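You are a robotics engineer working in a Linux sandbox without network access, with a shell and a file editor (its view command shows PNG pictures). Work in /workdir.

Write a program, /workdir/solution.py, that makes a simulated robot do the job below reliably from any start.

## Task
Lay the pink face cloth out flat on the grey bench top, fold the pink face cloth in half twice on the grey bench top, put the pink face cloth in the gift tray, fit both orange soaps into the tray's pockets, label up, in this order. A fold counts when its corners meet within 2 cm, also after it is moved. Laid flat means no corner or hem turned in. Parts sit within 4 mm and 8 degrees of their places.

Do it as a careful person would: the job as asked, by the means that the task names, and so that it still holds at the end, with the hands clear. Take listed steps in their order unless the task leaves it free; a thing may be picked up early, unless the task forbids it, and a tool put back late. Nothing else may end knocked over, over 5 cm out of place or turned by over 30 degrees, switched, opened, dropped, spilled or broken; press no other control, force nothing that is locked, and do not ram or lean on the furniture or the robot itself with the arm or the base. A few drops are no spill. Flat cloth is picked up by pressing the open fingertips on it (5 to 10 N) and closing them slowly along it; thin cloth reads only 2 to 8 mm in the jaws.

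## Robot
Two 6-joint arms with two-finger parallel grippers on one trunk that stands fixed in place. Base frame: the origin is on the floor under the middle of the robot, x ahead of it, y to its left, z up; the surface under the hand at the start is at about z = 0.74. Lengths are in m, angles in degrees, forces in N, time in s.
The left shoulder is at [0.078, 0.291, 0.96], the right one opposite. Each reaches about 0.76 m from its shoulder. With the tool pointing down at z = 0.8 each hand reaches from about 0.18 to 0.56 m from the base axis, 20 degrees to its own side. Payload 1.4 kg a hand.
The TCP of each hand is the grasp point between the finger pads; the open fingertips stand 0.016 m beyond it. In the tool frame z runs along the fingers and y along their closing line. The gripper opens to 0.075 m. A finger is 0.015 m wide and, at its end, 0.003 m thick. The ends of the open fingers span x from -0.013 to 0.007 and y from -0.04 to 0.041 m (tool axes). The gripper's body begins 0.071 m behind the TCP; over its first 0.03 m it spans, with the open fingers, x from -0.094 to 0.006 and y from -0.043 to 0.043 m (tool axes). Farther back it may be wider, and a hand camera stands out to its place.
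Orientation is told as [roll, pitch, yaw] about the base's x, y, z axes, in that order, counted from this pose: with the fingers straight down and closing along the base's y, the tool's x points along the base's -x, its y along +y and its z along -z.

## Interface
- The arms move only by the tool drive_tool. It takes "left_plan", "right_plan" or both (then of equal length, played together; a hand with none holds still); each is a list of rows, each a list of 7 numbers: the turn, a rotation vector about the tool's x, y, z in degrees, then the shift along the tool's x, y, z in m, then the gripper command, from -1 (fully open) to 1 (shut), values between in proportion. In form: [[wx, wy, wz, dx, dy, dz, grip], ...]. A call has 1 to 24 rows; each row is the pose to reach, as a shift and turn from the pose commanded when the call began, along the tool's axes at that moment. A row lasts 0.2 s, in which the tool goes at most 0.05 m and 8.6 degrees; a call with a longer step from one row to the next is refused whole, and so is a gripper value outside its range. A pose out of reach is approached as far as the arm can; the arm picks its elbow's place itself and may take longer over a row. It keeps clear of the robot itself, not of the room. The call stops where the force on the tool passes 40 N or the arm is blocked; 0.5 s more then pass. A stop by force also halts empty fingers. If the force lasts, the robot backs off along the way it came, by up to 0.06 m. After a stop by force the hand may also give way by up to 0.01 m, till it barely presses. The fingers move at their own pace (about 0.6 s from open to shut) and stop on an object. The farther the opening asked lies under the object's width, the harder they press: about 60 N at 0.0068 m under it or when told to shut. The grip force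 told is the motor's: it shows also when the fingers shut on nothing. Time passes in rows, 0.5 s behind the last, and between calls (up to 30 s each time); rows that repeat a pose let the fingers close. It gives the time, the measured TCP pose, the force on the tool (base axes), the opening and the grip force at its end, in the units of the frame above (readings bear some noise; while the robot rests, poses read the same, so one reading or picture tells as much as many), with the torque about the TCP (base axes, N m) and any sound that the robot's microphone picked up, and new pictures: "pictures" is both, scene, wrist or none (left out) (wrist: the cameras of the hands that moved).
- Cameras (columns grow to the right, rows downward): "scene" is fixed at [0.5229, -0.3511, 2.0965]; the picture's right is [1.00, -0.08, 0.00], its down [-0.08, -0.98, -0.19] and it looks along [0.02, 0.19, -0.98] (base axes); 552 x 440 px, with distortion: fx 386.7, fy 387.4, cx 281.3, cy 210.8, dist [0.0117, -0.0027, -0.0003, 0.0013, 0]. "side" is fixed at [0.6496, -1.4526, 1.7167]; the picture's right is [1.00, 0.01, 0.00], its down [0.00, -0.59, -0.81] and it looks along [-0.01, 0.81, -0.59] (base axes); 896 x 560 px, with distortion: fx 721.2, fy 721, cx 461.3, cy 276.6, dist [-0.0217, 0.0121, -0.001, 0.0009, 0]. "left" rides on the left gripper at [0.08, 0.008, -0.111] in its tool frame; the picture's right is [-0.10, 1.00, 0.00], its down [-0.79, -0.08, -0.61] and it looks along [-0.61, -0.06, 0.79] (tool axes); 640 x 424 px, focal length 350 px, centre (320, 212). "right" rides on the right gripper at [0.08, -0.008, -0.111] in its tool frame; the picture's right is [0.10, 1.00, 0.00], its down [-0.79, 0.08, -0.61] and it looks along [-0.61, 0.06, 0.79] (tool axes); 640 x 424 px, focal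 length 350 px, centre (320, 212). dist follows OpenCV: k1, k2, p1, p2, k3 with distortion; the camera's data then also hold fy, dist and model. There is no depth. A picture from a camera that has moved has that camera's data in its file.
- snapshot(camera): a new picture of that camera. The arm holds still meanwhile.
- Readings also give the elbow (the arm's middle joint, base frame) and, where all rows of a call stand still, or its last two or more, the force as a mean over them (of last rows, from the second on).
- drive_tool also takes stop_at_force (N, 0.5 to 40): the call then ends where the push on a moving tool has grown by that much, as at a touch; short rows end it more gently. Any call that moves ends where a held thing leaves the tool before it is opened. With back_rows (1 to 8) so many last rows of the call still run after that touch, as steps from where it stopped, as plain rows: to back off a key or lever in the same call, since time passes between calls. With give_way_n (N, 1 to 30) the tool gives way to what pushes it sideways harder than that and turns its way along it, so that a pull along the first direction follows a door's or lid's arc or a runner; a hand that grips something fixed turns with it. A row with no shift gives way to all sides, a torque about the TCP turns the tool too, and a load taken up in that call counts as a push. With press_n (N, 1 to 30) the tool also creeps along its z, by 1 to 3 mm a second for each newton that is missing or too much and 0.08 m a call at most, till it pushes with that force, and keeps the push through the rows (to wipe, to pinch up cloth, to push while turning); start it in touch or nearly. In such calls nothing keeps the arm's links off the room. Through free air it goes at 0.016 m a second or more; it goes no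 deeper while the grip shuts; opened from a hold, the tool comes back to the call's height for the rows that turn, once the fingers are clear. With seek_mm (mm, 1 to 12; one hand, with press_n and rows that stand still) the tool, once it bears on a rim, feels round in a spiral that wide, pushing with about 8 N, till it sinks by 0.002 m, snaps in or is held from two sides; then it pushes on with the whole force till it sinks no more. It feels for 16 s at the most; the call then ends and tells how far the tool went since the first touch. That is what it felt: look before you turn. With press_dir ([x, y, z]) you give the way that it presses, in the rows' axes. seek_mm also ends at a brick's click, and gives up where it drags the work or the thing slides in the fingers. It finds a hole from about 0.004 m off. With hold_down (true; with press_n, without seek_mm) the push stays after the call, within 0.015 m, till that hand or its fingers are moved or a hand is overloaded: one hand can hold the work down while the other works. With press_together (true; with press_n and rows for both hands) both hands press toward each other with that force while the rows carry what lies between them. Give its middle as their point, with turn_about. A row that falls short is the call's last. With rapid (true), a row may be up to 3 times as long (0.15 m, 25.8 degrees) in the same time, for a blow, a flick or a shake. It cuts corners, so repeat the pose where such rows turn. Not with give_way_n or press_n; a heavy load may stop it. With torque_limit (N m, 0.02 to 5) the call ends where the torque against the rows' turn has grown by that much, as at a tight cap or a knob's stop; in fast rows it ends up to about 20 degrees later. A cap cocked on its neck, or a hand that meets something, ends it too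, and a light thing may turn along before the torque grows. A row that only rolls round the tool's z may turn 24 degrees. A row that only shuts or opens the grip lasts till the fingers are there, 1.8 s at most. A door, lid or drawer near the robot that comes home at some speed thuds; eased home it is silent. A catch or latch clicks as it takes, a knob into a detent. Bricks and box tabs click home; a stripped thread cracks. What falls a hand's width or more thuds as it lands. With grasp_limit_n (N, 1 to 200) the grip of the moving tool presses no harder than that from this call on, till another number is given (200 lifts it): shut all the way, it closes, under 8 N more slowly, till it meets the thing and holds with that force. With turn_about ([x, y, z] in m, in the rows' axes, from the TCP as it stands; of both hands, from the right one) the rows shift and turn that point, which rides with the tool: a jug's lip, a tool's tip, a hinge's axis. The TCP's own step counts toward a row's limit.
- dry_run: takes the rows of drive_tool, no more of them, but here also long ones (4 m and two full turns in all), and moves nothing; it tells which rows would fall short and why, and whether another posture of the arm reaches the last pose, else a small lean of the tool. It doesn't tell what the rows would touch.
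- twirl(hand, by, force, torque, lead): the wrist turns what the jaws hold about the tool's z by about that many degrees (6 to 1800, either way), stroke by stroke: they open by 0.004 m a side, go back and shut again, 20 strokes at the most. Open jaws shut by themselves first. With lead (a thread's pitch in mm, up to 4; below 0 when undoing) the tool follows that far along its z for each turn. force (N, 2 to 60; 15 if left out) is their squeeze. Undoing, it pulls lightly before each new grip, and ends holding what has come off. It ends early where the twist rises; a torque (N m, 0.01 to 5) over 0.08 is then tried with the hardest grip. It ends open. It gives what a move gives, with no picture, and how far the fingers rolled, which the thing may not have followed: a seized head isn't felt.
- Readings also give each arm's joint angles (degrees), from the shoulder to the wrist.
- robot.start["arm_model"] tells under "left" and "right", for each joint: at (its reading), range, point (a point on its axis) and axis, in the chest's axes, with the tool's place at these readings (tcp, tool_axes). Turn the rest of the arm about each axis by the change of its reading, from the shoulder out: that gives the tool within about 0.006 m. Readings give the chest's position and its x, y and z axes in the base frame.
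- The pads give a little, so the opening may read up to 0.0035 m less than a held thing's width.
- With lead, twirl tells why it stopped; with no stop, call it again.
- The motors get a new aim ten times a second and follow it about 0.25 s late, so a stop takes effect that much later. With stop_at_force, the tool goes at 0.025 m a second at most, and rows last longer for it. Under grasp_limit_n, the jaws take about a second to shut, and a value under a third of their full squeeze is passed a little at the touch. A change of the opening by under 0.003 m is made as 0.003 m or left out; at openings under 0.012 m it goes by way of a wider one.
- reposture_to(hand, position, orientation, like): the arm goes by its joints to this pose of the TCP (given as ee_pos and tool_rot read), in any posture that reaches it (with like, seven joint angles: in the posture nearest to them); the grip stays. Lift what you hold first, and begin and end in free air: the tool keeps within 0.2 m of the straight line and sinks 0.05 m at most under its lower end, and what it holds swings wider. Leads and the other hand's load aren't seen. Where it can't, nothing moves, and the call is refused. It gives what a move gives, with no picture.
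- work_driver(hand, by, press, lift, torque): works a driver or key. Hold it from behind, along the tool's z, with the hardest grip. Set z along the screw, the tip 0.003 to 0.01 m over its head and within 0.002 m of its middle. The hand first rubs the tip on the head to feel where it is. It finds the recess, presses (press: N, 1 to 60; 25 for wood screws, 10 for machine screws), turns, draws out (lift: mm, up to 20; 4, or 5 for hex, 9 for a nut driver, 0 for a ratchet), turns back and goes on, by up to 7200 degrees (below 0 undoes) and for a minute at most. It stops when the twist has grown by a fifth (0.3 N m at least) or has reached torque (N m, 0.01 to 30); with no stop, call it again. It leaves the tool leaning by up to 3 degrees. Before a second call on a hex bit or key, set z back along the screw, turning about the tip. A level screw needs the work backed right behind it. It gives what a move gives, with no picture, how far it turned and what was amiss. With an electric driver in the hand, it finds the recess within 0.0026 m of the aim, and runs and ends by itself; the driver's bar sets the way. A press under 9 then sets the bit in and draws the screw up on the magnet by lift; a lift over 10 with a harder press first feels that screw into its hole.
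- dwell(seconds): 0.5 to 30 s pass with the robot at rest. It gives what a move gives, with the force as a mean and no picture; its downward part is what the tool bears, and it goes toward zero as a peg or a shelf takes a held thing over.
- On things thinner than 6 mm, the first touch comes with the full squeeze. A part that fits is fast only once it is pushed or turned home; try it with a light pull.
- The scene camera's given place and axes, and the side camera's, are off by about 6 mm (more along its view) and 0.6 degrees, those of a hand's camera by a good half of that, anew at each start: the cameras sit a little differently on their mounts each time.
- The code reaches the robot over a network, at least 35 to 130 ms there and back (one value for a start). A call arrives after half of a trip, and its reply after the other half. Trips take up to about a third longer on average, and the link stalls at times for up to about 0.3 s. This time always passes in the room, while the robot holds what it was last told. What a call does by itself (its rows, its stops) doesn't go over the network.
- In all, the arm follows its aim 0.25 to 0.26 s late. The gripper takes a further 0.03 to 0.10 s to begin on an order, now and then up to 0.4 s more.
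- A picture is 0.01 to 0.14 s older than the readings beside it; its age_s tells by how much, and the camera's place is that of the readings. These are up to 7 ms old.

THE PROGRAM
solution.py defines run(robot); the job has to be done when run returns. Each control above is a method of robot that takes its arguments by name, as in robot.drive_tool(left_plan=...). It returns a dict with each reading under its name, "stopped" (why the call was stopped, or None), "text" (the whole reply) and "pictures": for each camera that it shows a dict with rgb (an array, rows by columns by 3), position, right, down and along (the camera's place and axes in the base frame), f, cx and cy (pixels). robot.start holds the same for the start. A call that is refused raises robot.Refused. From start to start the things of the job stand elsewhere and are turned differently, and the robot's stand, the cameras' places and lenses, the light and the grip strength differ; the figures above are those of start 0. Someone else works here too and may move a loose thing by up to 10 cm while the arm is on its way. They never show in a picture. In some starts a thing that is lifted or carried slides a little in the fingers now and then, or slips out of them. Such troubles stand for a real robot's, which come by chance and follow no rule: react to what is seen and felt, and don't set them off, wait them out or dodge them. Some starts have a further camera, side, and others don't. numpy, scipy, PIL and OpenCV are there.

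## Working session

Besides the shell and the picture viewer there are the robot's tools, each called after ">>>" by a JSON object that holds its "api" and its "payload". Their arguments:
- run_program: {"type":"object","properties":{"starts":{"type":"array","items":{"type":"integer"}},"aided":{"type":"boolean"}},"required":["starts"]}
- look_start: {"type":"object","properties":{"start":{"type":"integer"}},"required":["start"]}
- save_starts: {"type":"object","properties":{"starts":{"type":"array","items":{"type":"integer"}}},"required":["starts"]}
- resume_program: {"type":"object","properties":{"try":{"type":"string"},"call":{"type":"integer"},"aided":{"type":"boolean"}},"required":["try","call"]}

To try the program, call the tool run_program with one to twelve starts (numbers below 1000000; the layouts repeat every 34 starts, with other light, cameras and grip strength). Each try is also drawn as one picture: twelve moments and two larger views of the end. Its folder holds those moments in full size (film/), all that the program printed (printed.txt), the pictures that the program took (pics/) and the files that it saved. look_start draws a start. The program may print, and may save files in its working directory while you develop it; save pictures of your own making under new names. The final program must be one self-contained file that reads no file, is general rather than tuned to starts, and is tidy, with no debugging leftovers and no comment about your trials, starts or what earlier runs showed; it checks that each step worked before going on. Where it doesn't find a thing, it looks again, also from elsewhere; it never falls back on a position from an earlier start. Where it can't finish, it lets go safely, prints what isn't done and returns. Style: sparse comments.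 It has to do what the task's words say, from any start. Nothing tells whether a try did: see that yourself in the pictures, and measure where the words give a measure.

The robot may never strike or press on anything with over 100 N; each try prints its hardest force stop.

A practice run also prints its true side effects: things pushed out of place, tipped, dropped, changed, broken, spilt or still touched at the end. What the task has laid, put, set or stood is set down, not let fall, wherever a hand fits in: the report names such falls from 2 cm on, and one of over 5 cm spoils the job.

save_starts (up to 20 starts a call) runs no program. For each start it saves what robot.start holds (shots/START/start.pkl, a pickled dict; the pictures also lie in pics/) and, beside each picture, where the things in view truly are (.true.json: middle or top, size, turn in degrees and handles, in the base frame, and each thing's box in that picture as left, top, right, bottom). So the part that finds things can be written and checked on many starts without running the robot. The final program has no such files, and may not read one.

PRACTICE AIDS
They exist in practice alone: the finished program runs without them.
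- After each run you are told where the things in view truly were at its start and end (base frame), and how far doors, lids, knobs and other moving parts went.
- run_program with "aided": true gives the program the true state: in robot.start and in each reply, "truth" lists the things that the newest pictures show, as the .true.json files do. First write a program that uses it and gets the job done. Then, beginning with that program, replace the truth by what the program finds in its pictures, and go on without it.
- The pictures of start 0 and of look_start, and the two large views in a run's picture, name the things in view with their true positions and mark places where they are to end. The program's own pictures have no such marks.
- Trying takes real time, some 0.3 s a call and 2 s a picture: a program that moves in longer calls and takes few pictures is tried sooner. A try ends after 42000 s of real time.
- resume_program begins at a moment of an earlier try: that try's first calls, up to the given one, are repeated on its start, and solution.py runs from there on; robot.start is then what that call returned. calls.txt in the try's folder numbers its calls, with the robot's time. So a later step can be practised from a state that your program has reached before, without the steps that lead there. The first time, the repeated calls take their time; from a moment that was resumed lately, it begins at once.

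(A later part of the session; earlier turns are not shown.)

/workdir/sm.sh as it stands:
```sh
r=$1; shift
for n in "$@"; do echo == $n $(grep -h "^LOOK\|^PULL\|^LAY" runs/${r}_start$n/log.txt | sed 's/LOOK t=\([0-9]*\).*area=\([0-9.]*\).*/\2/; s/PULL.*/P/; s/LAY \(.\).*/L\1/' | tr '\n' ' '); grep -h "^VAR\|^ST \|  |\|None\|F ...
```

```bash
cd /workdir; cat src/e_cloth.py
```

```text
# ---------------------------------------------------------------- the cloth

EDGE = {1: 0.003, 2: 0.013, 3: 0.009, 4: 0.02}


class Spot:
    """A pinch at `at`, steered by the outline's point `mark`.

    At an edge, one finger pins the cloth there while the other sweeps the edge `inward` against it;
    the hand leans as it closes, so that the sweeping finger stays `step` below the pinning one.
    """

    def __init__(self, at, mark, R, inward=None, step=0.0, radius=0.035):
        self.at, self.mark, self.R, self.inward, self.step, self.radius = at, mark, R, inward, step, radius
        self.trim = 0.0

    def pads(self, pose, width):
        """The ends of the pinning and of the sweeping finger."""
        p, R = pose
        half = width / 2 * R[:, 1] * np.sign(R[:2, 1] @ self.inward)
        return tips(p, R) + half, tips(p, R) - half

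    def stop(self, width, height, rock=0.0):
        """The fingertips' middle at an opening, with the lower one at a height, and the orientation."""
        if self.inward is None:
            return self.at, height, width, self.R
        lean = self.trim + math.asin(min((self.step + rock) / max(width, 0.016), 0.64))
        R = turn_of(-lean * np.r_[left_of(self.inward), 0]) @ self.R
        back = width / 2 * R[:2, 1] * np.sign(R[:2, 1] @ self.inward)
        return self.at - back, height + width / 2 * abs(R[2, 1]), width, R


def pair_of_grasps(places, options, room):
    """The cheapest orientations for both hands that keep them apart: (cost, orientations), or None."""
    left, right = (options[h][:50] for h in HANDS)
    for cost, *turns in sorted(((a[0] + b[0], a[1], b[1]) for a in left for b in right), key=lambda p: p[0]):
        if gap_between(*[(over(places[h], 0, R), R) for h, R in zip(HANDS, turns)]) > room:
            return cost, dict(zip(HANDS, turns))
    return None


def swing_of(point, centre, to):
    """How far the cloth turns, like a trailer, when it is dragged by a point, and how much it may buckle."""
    angle = wrap(bearing(centre - point) - bearing(point - to))
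    left = math.atan(math.tan(math.radians(angle / 2)) * math.exp(-norm(to - point) / 0.25))
    return 2 * math.degrees(left) - angle, max(abs(angle) - 65, 0)


class Cloth:
    def __init__(self, rig):
        self.rig = rig
        self.shift = {h: np.zeros(2) for h in HANDS}
        self.floor = dict.fromkeys(HANDS, 0.0)
        self.sighted = set()
        self.tried, self.doubled = [], []
        self.tray = None
        self.near = np.array([0.31, 0.15])
        self.ahead = np.array([1.0, 0.0])

    def place(self, x, y):
        """A point of the work area, counted from the middle of its near side."""
        return self.near + x * self.ahead + y * left_of(self.ahead)

    def look(self):
        """The cloth's outline, with the hands out of the way; also keeps the work area clear of the tray."""
        self.tray = self.rig.search(find_tray, 'the tray')
        outline = self.rig.search(find_cloth, 'the cloth')
        self.near[1] = np.clip(points_of(self.tray, CUBE * TRAY)[:, 1].max() + 0.2, 0.15, 0.26)
        dev_outline(outline)  #DEV
        return outline

    def sight(self, hand, points, mark, radius=0.035, search=0.04, z=0.003):
        """Update where this hand finds what an outline shows; returns the change, or None."""
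        change = match_outline(self.rig.hand_view(hand), points + self.shift[hand], mark + self.shift[hand],
                               radius, search if hand in self.sighted else 0.06, z)
        log('  sight', hand, None if change is None else (change * 1000).round(), (self.shift[hand] * 1000).round(), DBG.pop('match', ''))  #DEV
        if change is not None:
            self.shift[hand] = self.shift[hand] + change
            self.sighted.add(hand)
            for other in set(HANDS) - self.sighted:
                self.shift[other] = 0.7 * self.shift[hand]
        return change

    def paths(self, ways, turns=None):
        """Poses that take the fingertips through stops (xy, height, opening, orientation), the wrists leaning apart."""
        paths = {h: [] for h in ways}
        for stops in zip(*ways.values()):
            axis = np.r_[left_of(unit(stops[0][0] - stops[-1][0])), 0]
            for tilt in np.radians(np.arange(0, 25, 2)):
                poses = [leaning(h, stop[0] + self.shift[h], stop[1],
                                 turn_of(SIGN[h] * tilt * axis) @ (stop[3] if len(stop) > 3 else turns[h]))
                         for h, stop in zip(ways, stops)]
                if len(poses) < 2 or gap_between(*poses) > 0.028:
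                    break
            for hand, pose, stop in zip(ways, poses, stops):
                paths[hand].append((*pose, stop[2] if len(stop) > 2 else None))
        return paths

    def hover(self, shape, spots, width, layers):
        """Bring the open fingers over the spots as the hands' own cameras see them."""
        rig, height = self.rig, 0.014 + 0.005 * layers

        def above(z):
            return self.paths({h: [s.stop(width, z)] for h, s in spots.items()})

        high = {h: path[0][:2] for h, path in above(height + 0.055).items()}
        if not rig.travel(high, width, then=above(height + 0.022), hold=1, pictures='wrist'):
            return False
        for look in range(3):
            changes = [self.sight(h, shape, s.mark, s.radius, z=EDGE[layers]) for h, s in spots.items()]
            if any(c is None for c in changes):
                return False
            if look and max(map(norm, changes)) < 0.008:
                break
            if not rig.move(above(height), step=0.012, hold=1, check=True):
                return False
            rig.settle(list(spots), 0.003, 2)
            rig.stay(list(spots), pictures='wrist')
        return True

    def gauge(self, hand, shape, spot, layers):
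        """Note the point of the cloth on which the inner finger has come down; returns how far it is off."""
        p, R = self.rig.pose(hand)
        pad = spot.pads((p, R), self.rig.width(hand))[0]
        level = pad[2] + min(0.007 * R[2, 0], -0.013 * R[2, 0]) - BENCH
        self.floor[hand] = level - 0.0015 * layers
        self.sight(hand, shape, spot.mark, 0.63 * spot.radius, 0.02, level + EDGE[layers] - EDGE[1])
        off, spot.at = pad[:2] - self.shift[hand] - spot.at, pad[:2] - self.shift[hand]
        log(f'  gauge {hand[0]} in={off @ spot.inward * 1000:.1f} side={off @ left_of(spot.inward) * 1000:.1f} level={level * 1000:.1f}')  #DEV
        return off

    def pinch(self, shape, spots, width, layers=1, exact=False, push=6.0):
        """Pinch the cloth at the spots; False if it is not there or not caught."""
        rig = self.rig
        if not self.hover(shape, spots, width, layers):
            return False

        def close(hands, widths, lift=0.0, rock=0.0, **options):
            paths = self.paths({h: [s.stop(w, lift + 0.001, rock) for w in widths] for h, s in spots.items()})
            return rig.move({h: paths[h] for h in hands}, **options)

        def touch(rock, finger, **options):
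            """Bear down on one finger alone; returns the heights at which it is read."""
            close(spots, [width], 0.0 if finger else 0.003 * layers - 0.001, rock, step=0.008)
            close(spots, [width], 0.0, rock, push=VAR['feel'], hold=2, **options)
            dev_show(rig, list(spots), 'touch')  #DEV
            return {h: s.pads(rig.pose(h), width)[finger][2] for h, s in spots.items()}

        if exact:
            bench, clear = touch(0.007, 1), 0.004 + 0.005 * layers
            for tries in range(3):
                shifts, wanted = dict(self.shift), {h: s.at for h, s in spots.items()}
                close(spots, [width], clear, -0.005, step=0.012)
                cloth = touch(-0.005, 0, pictures='wrist')
                offs = {h: self.gauge(h, shape, s, layers) for h, s in spots.items()}
                if tries == 2 or all(abs(offs[h] @ s.inward) < 0.006 and norm(offs[h]) < 0.01 for h, s in spots.items()):
                    break
                log('NOTE again')  #DEV
                close(spots, [width], clear, -0.005, step=0.012)
                for hand, spot in spots.items():
                    spot.at, self.shift[hand] = wanted[hand], shifts[hand] - 0.8 * offs[hand]
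            for hand, spot in spots.items():
                spot.trim = np.clip(cloth[hand] - bench[hand] - spot.step - VAR['bias'][layers], -0.005, 0.005) / width
                log(f'  LEVEL {hand[0]} layers={layers} bench={(bench[hand] - BENCH) * 1000:.1f} step={(cloth[hand] - bench[hand]) * 1000:.1f} trim={math.degrees(spot.trim):.1f}')  #DEV
        elif not close(spots, [width], step=0.008):
            return False
        # Small changes of the opening get lost, so the last one is large.
        widths = [*np.linspace(width, 0.013, math.ceil((width - 0.013) / 0.0045) + 1), VAR['shut'] * exact]
        while VAR.get('chunks') and len(widths) > 3: close(spots, widths[:3], push=push, pictures='wrist'); widths = widths[3:]  #DEV
        if not close(spots, widths, push=push, hold=3):
            close(spots, [0], push=push, hold=2)
        dev_show(rig, list(spots), 'pinch')  #DEV
        slack = [h for h in spots if rig.squeeze(h) < 5]
        if slack:
            close(slack, [0.008, 0], push=push, hold=3)
            dev_show(rig, slack, 'regrip')  #DEV
        return all(rig.width(h) > 0.001 for h in spots)

    def carry(self, ways, turns=None, step=0.02, **options):
        """Take the fingertips through their stops; False if the cloth is lost on the way."""
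        done = self.rig.move(self.paths(ways, turns), step=step, check=True, **options)
        dev_show(self.rig, list(ways), 'carry')  #DEV
        return done and all(self.rig.width(h) > 0.0008 for h in ways)

    def let_go(self, hands, width=0.045):
        """Bring whatever is held down to the bench, open and lift off."""
        rig = self.rig
        paths = {}
        for hand in hands:
            p, R = rig.arms[hand].goal
            if tips(p, R)[2] > BENCH + 0.045 and 0.0008 < rig.width(hand) < 0.025:
                paths[hand] = [(*leaning(hand, tips(p, R)[:2], 0.04, R), None)]
        if paths:
            rig.move(paths)
        poses = {h: rig.arms[h].goal for h in hands if rig.arms[h].width < 0.025}
        if poses:
            rig.move({h: [(p + f * width / 2 * abs(R[2, 1]) * UP, R, f * width) for f in (0.3, 0.65, 1)]
                      for h, (p, R) in poses.items()}, hold=1)
        rig.rise(hands, 0.1)

    # Spreading

    def staleness(self, xy):
        return sum(norm(xy - old) < 0.03 for old in self.tried[-10:] + 4 * self.doubled)

    def hems(self, outline):
        """Pairs of corners that may be the ends of one hem: (doubt, corner, next corner), the likeliest first."""
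        corners, found = outline.corners, []
        for i, a in enumerate(corners):
            for b in (corners[(i + k) % len(corners)] for k in (1, 2, 3)[:len(corners) - 1]):
                length = norm(b.xy - a.xy)
                doubt = (abs(length - CLOTH) + outline.bulge(a, b)
                         + 0.002 * (max(a.angle - 100, 0) + max(b.angle - 100, 0)))
                if doubt < 0.065 and length < CLOTH + 0.02:
                    found.append((1000 * doubt + 5 * (self.staleness(a.xy) + self.staleness(b.xy)), a, b))
        return sorted(found, key=lambda f: f[0])

    def lay_stop(self, hand, x, z):
        return self.place(0.025 + x, SIGN[hand] * (CLOTH / 2 - 0.018)), z

    def hem_holds(self, a, b):
        """Ways for both hands to take a hem by its ends: (cost, spots, orientations at the end)."""
        inward = left_of(unit(b.xy - a.xy))
        for pair, by_edge in itertools.product(((a, b), (b, a)), (True, False)):
            ends, side = dict(zip(HANDS, pair)), unit(pair[0].xy - pair[1].xy)
            square = wrap(bearing(left_of(self.ahead)) - bearing(side))
            if abs(square) > 68:
                continue
            if by_edge:
                places = {h: c.xy - SIGN[h] * 0.018 * side + 0.012 * inward for h, c in ends.items()}
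                options = {h: grasps(h, places[h] + self.shift[h], along(inward, 7), 20) for h in HANDS}
            else:
                places = {h: c.xy + 0.02 * c.inward for h, c in ends.items()}
                options = {h: grasps(h, places[h] + self.shift[h], across(c.inward), 40) for h, c in ends.items()}
            for hand in HANDS:
                xy, z = self.lay_stop(hand, 0, 0)
                finals = [tool(yaw_of(R) + square, 12) for _, R in options[hand]]
                options[hand] = [o for o, R in zip(options[hand], finals)
                                 if abs(wrap(yaw_of(R) - bearing(xy - base_of(hand)[:2]))) < 106]
            found = pair_of_grasps(places, options, 0.025)
            if found:
                cost, turns = found
                spots = {h: Spot(places[h] + 0.016 * inward, c.xy, turns[h], inward) if by_edge
                         else Spot(places[h], c.xy, turns[h]) for h, c in ends.items()}
                cost = 0.2 * cost + 0.1 * abs(square) + (0 if by_edge else VAR['corner'] + 20 * (pair[0] is b))
                yield cost, spots, {h: tool(yaw_of(turns[h]) + square, 12) for h in HANDS}

    def hang_and_lay(self, outline, spots, turns):
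        """Lift a hem till the cloth hangs free, then draw it down flat toward the robot."""
        log('LAY', 'corner' if spots['left'].inward is None else 'edge', 'rapid' * (VAR['k'] % 2), *[s.mark.round(2) for s in spots.values()])  #DEV

        def ways(stops):
            return {h: [self.lay_stop(h, x, z) for x, z in stops] for h in HANDS}

        marks = [s.mark for s in spots.values()]
        self.tried += marks
        if self.pinch(outline.points, spots, 0.044):
            doubled = [s.mark for h, s in spots.items() if self.rig.width(h) > 0.0051]
            if doubled and len(self.doubled) < 3:
                log('NOTE doubled')  #DEV
                self.doubled += doubled
                return self.let_go(HANDS)
            self.doubled = []
            up = ways([(0.15, 0.2), (0.26, 0.31), (0.34, 0.295)])
            if (self.carry({h: [(s.at, 0.05)] for h, s in spots.items()}, {h: s.R for h, s in spots.items()})
                    and self.carry(up, turns, 0.03, hold=3)):
                dev_side(self.rig)  #DEV
                if VAR['k'] % 2:
                    self.carry(ways([(0.34, 0.275), (0.34, 0.275), (0.25, 0.24), (0.16, 0.165), (0.095, 0.09), (0.06, 0.055),
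                                     (0.035, 0.032), (0.015, 0.017), (0, 0.008)]), turns, 0.12, rapid=True)
                else:
                    self.carry(ways([(0.34, 0.26), (0.22, 0.21), (0.13, 0.11), (0.045, 0.035), (0, 0.008)]), turns, 0.03)
        self.let_go(HANDS)

    def drags_to_bring(self, outline, a, b):
        """Drags by either end of a hem, costed by how well it then lies for both hands."""
        drags = []
        for corner, other, sign in ((a, b, 1), (b, a, -1)):
< truncated lines 280-330 >
...let_go([hand])

    def moves(self, outline):
        """The moves that may spread the cloth further, the best first."""
        hems = self.hems(outline) if outline.area > 0.56 * CLOTH ** 2 else []
        holds = [(doubt + cost, *hold) for doubt, *hem in hems[:4] for cost, *hold in self.hem_holds(*hem)]
        log('  holds', [round(h[0]) for h in holds], [round(h[0]) for h in hems])  #DEV
        for cost, *hold in sorted(holds, key=lambda h: h[0])[:3]:
            if cost < hems[0][0] + 55:
                yield self.hang_and_lay, *hold
        for drags in [self.drags_to_bring(outline, *hem[1:]) for hem in hems[:1]] + [self.drags_to_open(outline)]:
            for drag in self.within_reach(drags):
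                yield self.drag, *drag

    def spread(self):
        """Work on the cloth till it lies flat where both hands can fold it."""
        before, stuck = None, 0
        for _ in range(VAR['attempts']):
            outline = self.look()
            if outline.is_flat() and self.near_corners(outline):
                return outline
            stuck = stuck + 1 if before and outline.is_like(before) else 0
            before = outline
            moves = list(itertools.islice(self.moves(outline), stuck // 2 + 1))
            if not moves:
                raise Failed('no corner of the cloth is within reach')
            move, *details = moves[stuck // 2 % len(moves)]
            move(outline, *details)
        raise Failed('the cloth does not lie flat')

    # Folding

    def frame_of(self, outline, ahead=None):
        """The outline's corners, near left, near right, far right, far left, and its axes."""
        quad = outline.quad()
        quad = np.roll(quad, -int(np.argmin((quad + np.roll(quad, -1, 0)) @ (self.ahead if ahead is None else ahead))), 0)
        return quad, unit(quad[2] + quad[3] - quad[0] - quad[1]), unit(quad[0] + quad[3] - quad[1] - quad[2])

    def steady(self, hand, *poses, least=-12):
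        """Orientations of one pitch for the fingertips at places (xy, yaw, roll), or None."""
        for pitch in sorted(range(least, 45, 2), key=abs):
            turns = [tool(yaw, pitch, roll) for _, yaw, roll in poses]
            places = [xy + self.shift[hand] for xy, *_ in poses]
            if all(reaches(hand, over(xy + k * unit(xy - base_of(hand)[:2]), z, R), R)
                   for xy, R in zip(places, turns) for k, z in ((-0.006, -0.02), (0.012, 0), (0.012, 0.04))):
                return turns
        return None

    def near_corners(self, outline):
        """The pinches for the first fold, if the flat cloth lies well for it."""
        quad, u, v = self.frame_of(outline)
        if norm((quad[0] + quad[1]) / 2 - self.near) > 0.07 or u @ self.ahead < 0.95:
            return None
        spots = {}
        for hand, corner in zip(HANDS, quad):
            s = SIGN[hand]
            at, yaw = corner - s * VAR['s1'] * v + VAR['d1'] * u, bearing(-s * v)
            turns = self.steady(hand, (at - 0.01 * u, yaw, s * 5), (at + (0.23 - VAR['slide']) * u, yaw, 0), least=14)
            if not turns:
                return None
            spots[hand] = Spot(at, corner, turns[1], u, VAR['step1'])
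        return spots

    def unroll(self, pins, level, width, rock=0.0, push=0.0):
        """Undo a pinch: one finger pins the layers down while the other lets their edge out."""
        def stops(*steps):
            return {h: [s.stop(w, self.floor[h] + level + z, rock * w) for w, z in steps] for h, s in pins.items()}

        widths = np.linspace(0.014, width, math.ceil((width - 0.014) / 0.009) + 1)
        self.carry(stops(*[(w, 0) for w in widths]), hold=1, push=push, pictures='wrist')
        dev_track('pinned', self, *VAR['uv'])  #DEV
        self.carry(stops((width, 0.009), (width, 0.022), (width, 0.047)))

    def lay_on(self, shape, marks, ends, turns, way, layers):
        """Bring held edges down on `ends` by sight, steeply so that nothing slides, and let them unroll."""
        rig, extra = self.rig, 0.008 * (layers - 1)

        def approach(*stops, **options):
            return self.carry({h: [(xy - x * way, self.floor[h] + extra + z) for x, z in stops] for h, xy in ends.items()},
                              turns, 0.015, hold=1, **options)

        def correct(search):
            for hand in ends:
                change = self.sight(hand, shape, marks[hand], 0.022, search, self.floor[hand] + EDGE[layers] + 0.001)
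                if len(ends) == 1 and change is not None and abs(change @ left_of(way)) < 0.028:
                    # The camera looks along the hem and judges that distance less well than the arm keeps it.
                    self.shift[hand] = self.shift[hand] - (change @ left_of(way)) * left_of(way)
            dev_track('lay', self, *VAR['uv'])  #DEV

        for search, *stops in VAR['lay'][layers]:
            if not approach(*stops):
                return
            if search < 0.03:
                rig.settle(list(ends), 0.002, 2)
            rig.stay(list(ends), pictures='wrist')
            correct(search)
        level = 0.003 + 0.005 * layers
        pins = {h: Spot(xy - 0.003 * way, None, tool(yaw_of(turns[h]), pitch_of(turns[h])), -way) for h, xy in ends.items()}
        if approach((0.005, 0.026), (0, 0.012), pictures='wrist'):
            dev_track('placed', self, *VAR['uv'])  #DEV
            self.carry({h: [(*s.stop(0.006, self.floor[h] + level)[:2], None, s.R)] for h, s in pins.items()}, None, 0.008, hold=1, pictures='wrist')
            dev_track('low', self, *VAR['uv'])  #DEV
            self.unroll(pins, level, 0.04 + 0.006 * layers, -0.3)

    def outlook(self, hand, xy, way, slope, distance, other=None):
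        """A pose from which a hand's camera looks along `way`, down by `slope`, at a point of the cloth."""
        target = np.r_[xy + self.shift[hand], BENCH + 0.012]
        ray = np.r_[way * math.cos(math.radians(slope)), -math.sin(math.radians(slope))]
        for back, aside, above in itertools.product(np.arange(0, 0.15, 0.02), (0, -12, 12, -24, 24), (26, 20, 32, 14)):
            R = tool(bearing(way) + aside, 90 - slope - above)
            p = target - (distance + back) * ray - R @ [0.08, 0.008 * SIGN[hand], -0.111]
            if (tips(p, R)[2] > BENCH + 0.058 and reaches(hand, p, R)
                    and (other is None or gap_between((p, R), other) > 0.03)):
                return p, R
        return None

    def first_fold(self, outline):
        """Lift the near hem till the rest has slid closer, then lay it on the far hem."""
        log('FOLD1')  #DEV
        quad, u, v = self.frame_of(outline)
        dev_order(quad); VAR['uv'] = u, v  #DEV
        spots, shifts = self.near_corners(outline), self.shift
        if self.pinch(quad, spots, VAR['d1'] + 0.012, exact=True, push=VAR['push1']):
            dev_bite(self, spots, u, v)  #DEV
            slid, shifts, ends = quad - VAR['slide'] * u, dict(self.shift), {}
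            marks, turns = dict(zip(HANDS, slid[:1:-1])), {h: s.R for h, s in spots.items()}
            for hand, spot in spots.items():
                # A hem that is not doubled over in the jaws gives less when it is let out.
                grip, single = spot.at - spot.mark, self.rig.width(hand) < 0.004
                past = VAR['past'] + SIGN[hand] * VAR['skew'] + VAR['single'] * single
                ends[hand] = marks[hand] + grip + (past - 2 * grip @ u) * u + VAR['o'] * v
            if self.carry({h: [(s.at + 0.003 * u, 0.03), (s.at + VAR['topx'] * u, VAR['top'])]
                           for h, s in spots.items()}, turns):
                self.lay_on(slid, marks, ends, turns, u, 1)
        self.let_go(HANDS)
        self.shift = shifts

    def second_fold(self, outline):
        """Lay the strip's left end on its right one."""
        log('FOLD2')  #DEV
        rig, hand = self.rig, 'left'
        quad, u, v = self.frame_of(outline)
        VAR['uv'] = u, v  #DEV
        bite, inset = VAR['d2'], VAR['s2']
        left, right = unit(quad[0] - quad[3]), unit(quad[1] - quad[2])
        edge, end = quad[3] + inset * left, quad[2] + inset * right
        turns = self.steady(hand, (edge, bearing(u), 0), (end + bite * v, bearing(u), VAR['out2']), least=0)
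        if not turns:
            raise Failed('the folded cloth is out of reach')
        spot, shifts = Spot(edge - bite * v, quad[3] + 0.5 * inset * left, turns[0], -v, VAR['step2']), self.shift
        if self.pinch(quad, {hand: spot}, bite + 0.014, 2, True, push=VAR['push2']) and rig.width(hand) > 0.0055:
            rig.stay([hand], pictures='wrist'); dev_track('pinch', self, u, v)  #DEV
            grip, shifts = spot.at - edge, dict(self.shift)
            end = end + grip - (VAR['past2'] + 2 * grip @ v) * v + VAR['u2'] * u

            def way(*stops):
                return {hand: [(spot.at + f * (end - spot.at), z) for f, z in stops]}

            if (self.carry({hand: [(spot.at - 0.004 * v, 0.025, None, spot.stop(0, 0)[3])]})
                    and self.carry(way((0.3, 0.085), (0.45, 0.095)), {hand: turns[0]})):
                self.lay_on(quad, {hand: quad[2]}, {hand: end}, {hand: turns[1]}, -v, 2)
        self.let_go([hand])
        self.shift = shifts

    # Stowing

    def slide(self, hand, shape, centre, side, to, spin, level=0.0):
        """Press the open fingers on the folded cloth, and shift and turn it as a whole."""
        at, to = centre + VAR['off'] * heading(bearing(side) - 45), to + VAR['off'] * heading(bearing(side) - 45 + spin)
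        for yaw in bearing(side) + np.array([-125, 55, -105, -65]):
            turns = self.steady(hand, (at, yaw, 0), (to, yaw + spin, 0))
            if turns:
                break
        else:
            raise Failed('the folded cloth is out of reach')
        start, end = ({hand: R} for R in turns)
        done = (self.hover(shape, {hand: Spot(at, centre, turns[0], radius=0.06)}, 0.066, 4)
                and self.carry({hand: [(at, level + 0.012)]}, start, 0.01)
                and self.carry({hand: [(at, level + 0.009)]}, start, push=5.0, hold=1))
        if done:
            self.carry({hand: [(to, level + 0.009)]}, end, 0.01, push=5.0, hold=1)
            self.carry({hand: [(to, level + 0.009), (to, level + 0.04)]}, end, 0.015)
        self.let_go([hand])
        return done

    def present(self, outline, inward):
        """Turn the packet's spine, from which `inward` points, toward the robot."""
        for _ in range(4):
            quad, inward, side = self.frame_of(outline, inward)
            to = self.place(0.095, 0) - min(0.075, self.near[1] - 0.07) * left_of(self.ahead)
            spin = wrap(bearing(self.ahead) + 14 - bearing(inward))
            log('PRESENT', quad.mean(0), to, round(spin)); dev_state('present', inward, side)  #DEV
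            if abs(spin) < 15 and norm(to - quad.mean(0)) < 0.035:
                break
            if self.slide('left', quad, quad.mean(0), side, to, spin):
                inward = heading(bearing(inward) + spin)
            outline = self.look()
        return outline, inward

    def stow(self, outline, inward):
        """Take the packet by its spine and draw it over the tray's rim, so that the open side trails in."""
        log('STOW')  #DEV
        rig, hand, bite = self.rig, 'right', VAR['d3']
        quad, u, v = self.frame_of(outline, inward)
        edge = quad[0] + VAR['s3'] * unit(quad[1] - quad[0])

        def landing(tray, at, turn):
            trail, rest = heading(bearing(tray[1][:, 0]) + turn), quad.mean(0) - at
            return points_of(tray, BED)[:2] - (rest @ u + VAR['back3']) * trail - (rest @ v) * left_of(trail), trail

        at, options = edge + bite * u, []
        poses = (at, bearing(v), 0), (at - 0.03 * u, bearing(v), -8), (at, bearing(v), -40)
        for turn in (0, 90, 180, 270):
            end, trail = landing(self.tray, at, turn)
            yaw = bearing(trail) + 90
            both = self.steady(hand, *poses, (end, yaw, 0), (end + 0.06 * trail, yaw, -25), least=0)
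            turns = both or self.steady(hand, *poses, least=0)
            if turns:
                options.append((pitch_of(turns[0]) + 50 * (not both) + 15 * (turn == 0)
                                + 0.15 * abs(wrap(yaw - bearing(end - base_of(hand)[:2]) - 20))
                                + 300 * max(norm(end + 0.165 * trail - base_of(hand)[:2]) - 0.55, 0), turn, turns[0]))
        if not options:
            raise Failed('the folded cloth is out of reach')
        _, turn, R = min(options, key=lambda o: o[0])
        log('  options', [(round(o[0]), o[1], round(pitch_of(o[2]))) for o in options])  #DEV
        spot = Spot(at, edge, R, u, VAR['step3'], 0.065)

        def pin(tray):
            end, trail = landing(tray, spot.at, turn)
            found = Spot(end, None, rz(math.radians(bearing(trail) - bearing(u))) @ R, trail)
            found.trim = spot.trim
            return found

        def down(tray, *stops):
            end = pin(tray)
            return {hand: [(end.at + x * end.inward, z, None, end.stop(0, 0, 0.016 * math.sin(math.radians(lean)))[3])
                           for x, z, lean in stops]}

        rig.travel({hand: self.paths(down(self.tray, (0.02, 0.1, 0)))[hand][0][:2]}, 0.06, hold=1, pictures='wrist')
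        shift = np.r_[self.shift[hand], 0]
        seen = sight_tray(rig.hand_view(hand), (self.tray[0] + shift, self.tray[1]))
        log('  tray', None if seen is None else (seen[0] - self.tray[0] - shift) * 1000); DBG.clear()  #DEV
        if self.pinch(quad, {hand: spot}, bite + 0.026, 4, True, push=VAR['push3']) and rig.width(hand) > 0.0072:
            tray = self.tray if seen is None else (seen[0] - np.r_[self.shift[hand], 0], seen[1])
            rig.stay([hand], pictures='wrist'); dev_state('held', u, v); VAR['uv'] = pin(tray).inward, left_of(pin(tray).inward)  #DEV
            if (self.carry({hand: [(spot.at + x * u, z) for x, z in ((0.005, 0.05), (0.03, 0.11), (0.04, 0.165))]},
                           {hand: spot.stop(0, 0)[3]})
                    and self.carry(down(tray, (0.16, 0.165, 35)), None, 0.025, hold=1, pictures='wrist')
                    and not dev_state('over', *VAR['uv'])  #DEV
                    and self.carry(down(tray, (0.16, VAR['rim'], 35), (0.11, VAR['rim'] - 0.012, 35), (0.075, VAR['rim'] - 0.027, 30)), None, 0.014, pictures='wrist')
                    and not dev_state('rim', *VAR['uv'])  #DEV
                    and self.carry(down(tray, (0.045, VAR['rim'] - 0.048, 20), (0.02, 0.05, 10), (0, 0.022, 0)), None, 0.014, hold=1, pictures='wrist')):
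                dev_state('down', *VAR['uv'])  #DEV
                self.unroll({hand: pin(tray)}, VAR['low3'], bite + 0.01, push=1.5)
        self.let_go([hand], 0.05)

    def overhang(self, outline):
        """How far the cloth reaches beyond the tray's bed."""
        local = (outline.points - points_of(self.tray, BED)[:2]) @ self.tray[1][:2, :2]
        return abs(local).max() - (TRAY[1] - WALL)
```

>>> {"api": "run_program", "payload": {"starts": [2,3,12,22], "aided": true}}

```text
start 2: the program ran to its end; ended at 251 s after 175 calls; force stops 0; side effects: none; picture: runs/039_start2/film.png
truly, at the start (base frame, m): pink face cloth middle [0.692, 0.328, 0.758], its own corners [[0.685, 0.354, 0.743], [0.561, 0.329, 0.745], [0.607, 0.318, 0.764], [0.762, 0.249, 0.743]], 36% lying open; grey bench top top [0.595, -0.13, 0.74], turned -90.0 degrees; gift tray top [0.57, -0.204, 0.745], turned 169.0 degrees; wooden gift tray middle [0.54, -0.198, 0.756], turned 169.0 degrees; lemongrass guest soap middle [0.282, -0.236, 0.754], turned -97.0 degrees; lemongrass guest soap middle [0.273, -0.313, 0.754], turned -97.0 degrees; white soap tray middle [0.277, -0.274, 0.744], turned -97.0 degrees
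truly, at the end (base frame, m): pink face cloth middle [0.375, 0.065, 0.752], its own corners [[0.428, 0.142, 0.755], [0.431, 0.148, 0.743], [0.432, 0.12, 0.746], [0.419, 0.128, 0.743]], 29% lying open; grey bench top top [0.595, -0.13, 0.74], turned -90.0 degrees; gift tray top [0.57, -0.204, 0.745], turned 169.0 degrees; wooden gift tray middle [0.54, -0.198, 0.756], turned 169.0 degrees; lemongrass guest soap middle [0.282, -0.236, 0.754], turned -97.0 degrees; lemongrass guest soap middle [0.273, -0.313, 0.754], turned -97.0 degrees; white soap tray middle [0.277, -0.274, 0.744], turned -97.0 degrees

start 3: the program ran to its end; ended at 458 s after 322 calls; force stops 1, the hardest at 65 N; side effects: none; picture: runs/039_start3/film.png
truly, at the start (base frame, m): pink face cloth middle [0.609, 0.209, 0.757], its own corners [[0.583, 0.229, 0.743], [0.484, 0.196, 0.745], [0.522, 0.184, 0.76], [0.68, 0.132, 0.744]], 36% lying open; grey bench top top [0.545, -0.18, 0.74], turned -90.0 degrees; gift tray top [0.497, -0.19, 0.745], turned -136.0 degrees; wooden gift tray middle [0.475, -0.211, 0.756], turned -136.0 degrees; lemongrass guest soap middle [0.235, -0.256, 0.754], turned -84.0 degrees; lemongrass guest soap middle [0.244, -0.333, 0.754], turned -84.0 degrees; white soap tray middle [0.24, -0.295, 0.744], turned -84.0 degrees
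truly, at the end (base frame, m): pink face cloth middle [0.442, 0.098, 0.753], its own corners [[0.504, 0.173, 0.751], [0.453, 0.177, 0.756], [0.504, 0.163, 0.743], [0.511, 0.153, 0.749]], 30% lying open; grey bench top top [0.545, -0.18, 0.74], turned -90.0 degrees; gift tray top [0.497, -0.19, 0.745], turned -136.0 degrees; wooden gift tray middle [0.475, -0.211, 0.756], turned -136.0 degrees; lemongrass guest soap middle [0.235, -0.256, 0.754], turned -84.0 degrees; lemongrass guest soap middle [0.244, -0.333, 0.754], turned -84.0 degrees; white soap tray middle [0.24, -0.295, 0.744], turned -84.0 degrees

start 12: the program ran to its end; ended at 372 s after 256 calls; force stops 0; side effects: none; picture: runs/039_start12/film.png
truly, at the start (base frame, m): pink face cloth middle [0.586, 0.335, 0.757], its own corners [[0.568, 0.353, 0.743], [0.461, 0.325, 0.745], [0.501, 0.309, 0.765], [0.659, 0.258, 0.744]], 37% lying open; grey bench top top [0.545, -0.08, 0.74], turned -90.0 degrees; gift tray top [0.424, -0.212, 0.745], turned -77.0 degrees; wooden gift tray middle [0.431, -0.242, 0.756], turned -77.0 degrees; lemongrass guest soap middle [0.242, -0.153, 0.754], turned -98.0 degrees; lemongrass guest soap middle [0.231, -0.231, 0.754], turned -98.0 degrees; white soap tray middle [0.236, -0.192, 0.744], turned -98.0 degrees
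truly, at the end (base frame, m): pink face cloth middle [0.419, -0.201, 0.759], its own corners [[0.465, -0.123, 0.755], [0.479, -0.139, 0.755], [0.471, -0.138, 0.748], [0.451, -0.126, 0.77]], 25% lying open; grey bench top top [0.545, -0.08, 0.74], turned -90.0 degrees; gift tray top [0.424, -0.212, 0.745], turned -77.0 degrees; wooden gift tray middle [0.431, -0.242, 0.756], turned -77.0 degrees; lemongrass guest soap middle [0.242, -0.153, 0.754], turned -98.0 degrees; lemongrass guest soap middle [0.231, -0.231, 0.754], turned -98.0 degrees; white soap tray middle [0.236, -0.192, 0.744], turned -98.0 degrees

start 22: the program ran to its end; ended at 406 s after 270 calls; force stops 1, the hardest at 40 N; side effects: none; picture: runs/039_start22/film.png
truly, at the start (base frame, m): pink face cloth middle [0.577, 0.281, 0.757], its own corners [[0.554, 0.291, 0.743], [0.449, 0.281, 0.745], [0.486, 0.268, 0.76], [0.64, 0.197, 0.743]], 36% lying open; grey bench top top [0.545, -0.13, 0.74], turned -90.0 degrees; gift tray top [0.484, -0.338, 0.745], turned 144.0 degrees; wooden gift tray middle [0.459, -0.32, 0.756], turned 144.0 degrees; lemongrass guest soap middle [0.24, -0.231, 0.754], turned -90.0 degrees; lemongrass guest soap middle [0.24, -0.309, 0.754], turned -90.0 degrees; white soap tray middle [0.24, -0.27, 0.744], turned -90.0 degrees
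truly, at the end (base frame, m): pink face cloth middle [0.479, -0.329, 0.758], its own corners [[0.55, -0.275, 0.766], [0.564, -0.305, 0.748], [0.561, -0.307, 0.755], [0.566, -0.31, 0.766]], 27% lying open; grey bench top top [0.545, -0.13, 0.74], turned -90.0 degrees; gift tray top [0.481, -0.336, 0.745], turned 144.0 degrees; wooden gift tray middle [0.456, -0.318, 0.756], turned 144.0 degrees; lemongrass guest soap middle [0.24, -0.231, 0.754], turned -90.0 degrees; lemongrass guest soap middle [0.24, -0.309, 0.754], turned -90.0 degrees; white soap tray middle [0.24, -0.27, 0.744], turned -90.0 degrees
```

```bash
cd /workdir; W=150 sh sm.sh 039 2 3 12 22 | cut -c1-150
```

```text
== 2 0.37 P 0.76 Lc 0.97 0.51 0.28 0.28
VAR {d3: 0.04}
NOTE again
NOTE again
ST fold1 B-A[-8, -14] C-D[10, -16] z [3, 11, 19, 7] A [429, 36] D [416, 296] top 26 t=136
NOTE again
ST fold2 B[-10, -14] C[16, -16] D[10, -12] max=26 z [3, 6, 3, 21] A [418, 38] top 37 t=201
ST present B[13, -11] C[16, 15] D[13, 9] max=26 z [3, 6, 3, 21] A [-25, 420] top 37 t=213
ST present B[12, -10] C[14, 18] D[10, 13] max=28 z [3, 6, 3, 15] A [430, 67] top 34 t=240
  | EXC Traceback (most recent call last):
    raise Failed(the folded cloth is out of reach)
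<run_path>.Failed: the folded cloth is out of reach
== 3 0.37 P 0.46 P 0.61 P 0.71 P 0.51 P 0.50 P 0.94 Le 1.01 0.52 0.30 0.30 0.30 0.30 0.30
VAR {d3: 0.03, rim: 0.132}
NOTE again
NOTE again
ST fold1 B-A[-11, -5] C-D[1, -12] z [3, 13, 14, 5] A [520, -45] D [510, 220] top 23 t=261
ST fold2 B[-12, -6] C[11, -3] D[13, 35] max=48 z [3, 9, 11, 17] A [518, -31] top 48 t=320
ST present B[5, -13] C[4, 10] D[-35, 16] max=48 z [3, 9, 11, 17] A [48, 514] top 48 t=320
ST present B[6, -12] C[4, 11] D[-33, 18] max=48 z [3, 9, 11, 18] A [481, 88] top 47 t=342
  sight right None [-11.  31.] 0.85
ST stow B[2, -13] C[5, 9] D[-31, 30] max=53 z [3, 9, 11, 17] A [522, 50] top 48 t=380
off centre [-0.011  0.304] area 0.297 overhang 0.263
ST present B[6, -12] C[2, 10] D[-39, 20] max=53 z [3, 9, 11, 17] A [475, 202] top 48 t=380
ST present B[6, -12] C[2, 10] D[-39, 19] max=53 z [3, 9, 11, 17] A [488, 36] top 46 t=398
NOTE again
NOTE again
  | [stopped in row 13 (right hand): the force on the tool passed its limit at 65 N (the readings are from after the stop); the commanded pose is now 
ST stow B[5, -11] C[2, 10] D[-48, 24] max=63 z [3, 9, 11, 16] A [525, 55] top 48 t=447
off centre [0.002 0.291] area 0.303 overhang 0.242
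== 12 0.38 P 0.38 P 0.38 P 0.61 P 0.55 P 0.57 P 0.60 Le 1.01 0.53 0.27 0.28 0.26
VAR {d3: 0.04}
  sight left None [0. 0.] 0.3
  sight left None [0. 0.] 0.31
ST fold1 B-A[-6, -11] C-D[12, -14] z [4, 16, 15, 3] A [472, 41] D [454, 306] top 19 t=211
ST fold2 B[-6, -13] C[4, -10] D[-9, -3] max=15 z [3, 9, 14, 25] A [469, 52] top 34 t=269
ST present B[13, -6] C[10, 4] D[3, -9] max=15 z [3, 9, 14, 25] A [-44, 472] top 34 t=282
ST present B[12, -7] C[8, 5] D[-1, -5] max=14 z [3, 9, 14, 26] A [476, 67] top 33 t=305
ST held B[11, -6] C[7, 6] D[-3, -2] max=15 z [3, 9, 14, 27] A [487, 69] top 34 t=341
ST over B[19, 7] C[22, 22] D[37, 19] max=42 z [46, 49, 63, 86] A [485, -217] top 187 t=347
ST rim B[5, 0] C[-5, 20] D[-16, 20] max=29 z [36, 44, 42, 50] A [487, -213] top 122 t=350
ST down B[8, -1] C[-2, 16] D[-16, 15] max=29 z [8, 15, 15, 31] A [448, -206] top 52 t=353
ST stow B[8, -2] C[-4, 16] D[-18, 15] max=31 z [8, 15, 15, 30] A [446, -205] top 40 t=363
off centre [-0.007  0.019] area 0.258 overhang -0.009
== 22 0.36 P 0.40 P 0.56 P 0.63 Le 0.63 Le 0.64 P 0.59 Le 1.00 0.51 0.27 0.26 0.28
VAR {d3: 0.03, rim: 0.132}
  | [stopped in row 1 (left hand): the held thing left the tool; the commanded pose is now the measured one]
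NOTE doubled
NOTE doubled
  | [stopped in row 2 (left hand): the force on the tool passed its limit at 40 N (the readings are from after the stop); the commanded pose is now th
NOTE again
ST fold1 B-A[-8, -2] C-D[-8, -10] z [3, 12, 10, 3] A [471, 54] D [474, 315] top 17 t=252
ST fold2 B[-7, -2] C[-4, -7] D[-1, 6] max=13 z [3, 10, 21, 27] A [470, 58] top 39 t=313
ST present B[2, -7] C[7, -4] D[-6, -1] max=13 z [3, 10, 21, 27] A [-53, 472] top 39 t=325
ST present B[1, -6] C[4, -4] D[-9, 3] max=15 z [3, 10, 21, 26] A [460, 58] top 35 t=349
ST held B[1, -6] C[4, -4] D[-9, 4] max=16 z [3, 10, 21, 27] A [464, 64] top 35 t=384
ST over B[10, 1] C[23, 2] D[13, 19] max=23 z [32, 40, 41, 74] A [672, 62] top 175 t=392
ST rim B[6, -3] C[16, 0] D[-15, 14] max=34 z [8, 12, 17, 31] A [644, 71] top 126 t=394
ST down B[-2, -3] C[3, -3] D[-30, 17] max=38 z [8, 15, 26, 27] A [640, 74] top 47 t=397
ST stow B[-1, -3] C[5, -3] D[-29, 17] max=38 z [8, 15, 26, 26] A [637, 74] top 40 t=406
off centre [-0.005 -0.001] area 0.277 overhang -0.01
```

```bash
cd /workdir; ls; ls runs | tr '\n' ' '; for i in 9 10 11 12 13 16 17 18 19 20 21 22 23 24 25 26; do echo "--- x$i"; head -c 420 src/x$i.py; echo; done
```

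```text
__pycache__
al.py
an.py
an2.py
an3.py
an4.py
an5.py
an6.py
an7.py
cd.py
cr.py
cs.py
e1.py
e2.py
e3.py
e4.py
e5.py
e6.py
ex.py
f1.py
f1v.py
f2.py
f3.py
fake.py
geo.py
h2.py
jv.py
keys.py
kin.py
lib0.py
lib1.py
log.txt
mk.sh
mont.py
ov.py
pics
pk.py
pv.py
runs
seg.sh
shots
shots.json
sm.sh
solution.py
src
start0
sv.py
t1.py
t10.py
t11.py
t12.py
t2.py
t3.py
t4.py
t5.py
t6.py
t7.py
t8.py
t9.py
t_scene.py
t_tips.py
tl.py
tr.sh
v
vw.py
vw2.py
wv.py
003_start0 004_start0 004_start26 004_start7 005_start0 005_start1 005_start11 005_start17 005_start20 005_start21 005_start22 005_start26 005_start33 005_start4 005_start7 005_start8 006_start0 006_start1 006_start11 006_start17 006_start20 006_start21 006_start22 006_start26 006_start33 006_start4 006_start7 006_start8 007_start0 007_start1 007_start11 007_start17 007_start20 007_start21 007_start22 007_start26 007_start33 007_start4 007_start7 007_start8 008_start0 008_start1 008_start2 008_start3 008_start4 008_start5 009_start10 009_start12 009_start19 009_start2 009_start22 009_start26 009_start3 009_start33 009_start4 009_start5 009_start8 009_start9 010_start10 010_start12 010_start19 010_start2 010_start22 010_start26 010_start3 010_start33 010_start4 010_start5 010_start8 010_start9 011_start0 011_start1 011_start13 011_start16 011_start19 011_start28 011_start33 011_start8 012_start0 012_start1 012_start13 012_start16 012_start19 012_start22 013_start10 013_start12 013_start19 013_start2 013_start22 013_start26 013_start3 013_start33 013_start4 013_start5 013_start8 013_start9 014_start10 014_start12 014_start19 014_start2 014_start22 014_start26 014_start3 014_start33 014_start4 014_start5 014_start8 014_start9 015_start4 016_start10 016_start12 016_start19 016_start2 016_start22 016_start26 016_start3 016_start33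 016_start4 016_start5 016_start8 016_start9 017_start4 018_start4 019_start4 020_start4 021_start4 022_start4 023_start4 024_start4 025_start4 026_start10 026_start12 026_start19 026_start2 026_start22 026_start26 026_start3 026_start33 026_start4 026_start5 026_start8 026_start9 027_start10 028_start10 028_start12 028_start19 028_start2 028_start22 028_start26 028_start3 028_start33 028_start4 028_start5 028_start8 028_start9 029_start4 030_start4 031_start4 032_start4 033_start10 034_start10 035_start10 036_start10 037_start10 038_start10 038_start19 038_start4 038_start5 039_start12 039_start2 039_start22 039_start3 --- x9
STARTS=[2,3,12,19,22,26,5,9,10,8,4,33]
def main(robot):
    dev_reply(robot.start); n=which(robot); i=STARTS.index(n) if n in STARTS else 0
    VAR.update(lift=[0.03,0.12,0.22][i%3], rel=[0.03,0.05][i%2], d1=[0.014,0.02,0.026][i//4], top1=[0.085,0.11][i//2%2],
               d2=[0.02,0.03][i%2], s2=[0.035,0.05,0.065][i%3], roll2=[0,-5][i//6], top2=[0.08,0.1][i//2%2],
               d3=[0.025,0.035][i//2%2], s3=[0.035
--- x10
STARTS=[2,3,12,19,22,26,5,9,10,8,4,33]
def main(robot):
    dev_reply(robot.start); n=which(robot); i=STARTS.index(n) if n in STARTS else 0
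    VAR.update(k=i, pinches='BCDEF', attempts=7, lift=[0.03,0.07][i%2], hang=[0.30,0.32][i//6], laystep=[0.022,0.04][i//2%2], d1=[0.02,0.026][i//3%2], lean1=7,
               d2=[0.03,0.036][i%2], s2=[0.045,0.065][i//2%2], lean2=[10,16][i//4%2],
               d3=[0.035,0.045][i/
--- x11
def main(robot):
    dev_reply(robot.start); VAR.update(soap_attempts=3)
    Soaps(Rig(robot)).fill()
def run(robot):
    try: main(robot)
    except Exception: log('  | EXC',traceback.format_exc()[-500:])

--- x12
def main(robot):
    dev_reply(robot.start); S=Soaps(Rig(robot)); rig=S.rig; rng=np.random.default_rng(which(robot))
    tray,soaps=S.survey(); soap=soaps[0]; hand,held,pocket,flip=S.plan(soap,tray)
    log('PLAN',dev_pose(held)); held=S.take(hand,soap,held,tray)
    rig.travel({hand:S.reach(hand,seat_of(tray,pocket,flip,0.045),held)},hold=1,pictures='wrist')
    def look():
        nonlocal held,tray
        view=ri
--- x13

STARTS=[2,3,12,19,22,26,5,9,10,8,4,33]
def main(robot):
    dev_reply(robot.start); n=which(robot); i=STARTS.index(n) if n in STARTS else 0
    VAR.update(k=i, attempts=10, corner=[15,15,-15][i%3], soap_attempts=3,
               o=[0.008,0.012][i%2], skew=[0.0,0.008][i//2%2], past=0.005,
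               d2=0.033, s2=0.065, lean2=13, past2=0.003, u2=0.007,
               d3=[0.03,0.04][i//2%2], lean3=[40,50][i//6],
 
--- x16

def mid_fold(job,o,hand='left',w0=0.045,ku=0.0,lean=40,push=5.0,way=1,rapid=True,kv=0.0,pitch=0):
    rig=job.rig; quad,u,v=job.frame_of(o); c=quad.mean(0)+ku*u+kv*v
    ends=[(quad[0]+quad[3])/2,(quad[1]+quad[2])/2]
    R=job.steady(hand,(c,bearing(u),0),(ends[0],bearing(u),0),(ends[1],bearing(u),0))[0]
    sh=[]
    for e in ends:
        for k in range(2):
            ps=job.paths({hand:[(e,0.05)]},{hand:R})[hand
--- x17
def main(robot):
    dev_reply(robot.start); defaults()
    rig=Rig(robot); dev_resync(rig); job=Cloth(rig)
    o=job.look(); q,u,v=job.frame_of(o); oc=np.array(TRUTH['pink face cloth']['own_corners']); A,B,C,D=np.argsort(oc[:,2])
    VAR['pairs']=dict(left=(C,D),right=(B,A)); VAR['order']=[C,B,A,D]; dev_state('fold2',u,v)
    job.stow(o); o,_,w=after_stow(job); q=o.quad(); c=q[np.argmax(q@(-left_of(w)-w))]
    views
--- x18
def peek(job,hand,target,yaw,pitch,dist,roll=0):
    """camera `dist` from target, which is seen 12 degrees above the picture's middle (clear of the fingers)"""
    rig=job.rig; R=tool(yaw,pitch,roll); ray=R@unit([-0.33,0,0.94]); cam=np.r_[target[:2]+job.shift[hand],target[2]]-dist*ray
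    p=cam-R@[0.08,0,-0.111]; end=tips(p,R); log('peek',hand,yaw,pitch,'tips z',round(end[2]-BENCH,3),reaches(hand,p,R))
    if end[2]
--- x19
def halve(job, quad, places, yaws, way, span, layers, least, lean, push, end):
    """pinch at places, lift, lay down moving along `way`"""
    rig=job.rig; spots={}; leant={}
    for h,at in places.items():
        roll=lean*np.sign(-way@heading(yaws[h]+90))
        turns=job.steady(h,(at,yaws[h],0),(at+end*way,yaws[h],roll),least=least); log('  pitch',h,turns and round(math.degrees(math.asin(-turns[0][2,0]))))
    
--- x20

def jpinch(job, shape, spots, width, profile, push, layers=1):
    rig=job.rig; self=job
    if not job.hover(shape, spots, width, layers): return False
    def close(hands, widths, lift=0.0, rock=0.0, **options):
        paths = self.paths({h: [s.stop(w, lift + 0.001, rock) for w in widths] for h, s in spots.items()})
        return rig.move({h: paths[h] for h in hands}, **options)
    def touch(rock, finger, **opt
--- x21

def corners_now():
    return np.array(TRUTH['pink face cloth']['own_corners'])[VAR['order']]
def trial_lay(self, shape, marks, ends, turns, way, height, layers, low=False):
    rig=self.rig; u,v=VAR['uv']; idx={'left':3,'right':2} if layers==1 else {'left':2}
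    for h in ends: self.sight(h, shape, marks[h], 0.022, 0.06, EDGE[layers] + 0.001)
    oc0=corners_now(); r=lambda a: np.round(np.asarray(a)*1000).astype(in
--- x22

def ridge_stow(self, outline, to_tray=True, ku=0.045, kv=0.062, angle=0, push=9.0, limit=20):
    rig, hand = self.rig, 'right'
    quad, u, v = self.frame_of(outline); centre=quad.mean(0)
    at = quad[2] - ku*u + kv*v; yaw=bearing(u)+angle
    bed=points_of(self.tray, BED)[:2]; azimuth=bearing(bed-base_of(hand)[:2])
    spin = min((wrap(bearing(self.tray[1][:,0])-bearing(u),90)+k for k in (-90,0,90)), key=lambda a
--- x23

def near_stow(self, outline):
    log('STOW')
    rig, hand = self.rig, 'right'
    quad, u, v = self.frame_of(outline)
    bite = VAR['d3']
    at = quad[1] + VAR['s3'] * unit(quad[0] - quad[1]) + bite * u
    azimuth = bearing(self.tray[0] - base_of(hand)) - 30

    def landing(tray, at):
        trail, overhang = heading(azimuth + wrap(bearing(tray[1][:, 0]) - azimuth, 90)), quad.mean(0) - at
        return point
--- x24

def trial(self, outline, hand, edge, inward, yaw, bite, out, step, land, low=0.004):
    rig=self.rig; quad,u,v=self.frame_of(outline); at=edge+bite*inward; k=np.sign(left_of(heading(yaw))@inward)
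    turns=self.steady(hand,(at,yaw,0),(at-0.03*inward,yaw,8*k),(at,yaw,out*k),least=0); log('  pitch', round(math.degrees(math.asin(-turns[0][2, 0]))))
    VAR['most']=math.sin(math.radians(out))
    spot=Spot(at,edge,turn
--- x25

def flip_stow(self, outline):
    log('STOW')
    rig, hand = self.rig, 'right'
    quad, u, v = self.frame_of(outline)
    bite = VAR['d3']
    at = quad[2] + VAR['s3'] * unit(quad[1] - quad[2]) + bite * v
    azimuth = bearing(self.tray[0] - base_of(hand)) - 55

    def landing(tray, at):
        trail, overhang = heading(azimuth + wrap(bearing(tray[1][:, 0]) - azimuth, 90)), quad.mean(0) - at
        return point
--- x26

def swivel(self, outline):
    rig, hand = self.rig, 'left'
    quad, u, v = self.frame_of(outline)
    centre = quad.mean(0)
    at, yaw, spin = centre + 0.012 * u, bearing(u) - 65, 90 - bearing(u)
    to = self.place(0.07, (centre - self.near) @ left_of(self.ahead)) + 0.012 * left_of(self.ahead)
    turns = self.steady(hand, (at, yaw, 0), (to, yaw + spin, 0))
    spot = Spot(at, centre, turns[0]); spot.radius = 0.
```

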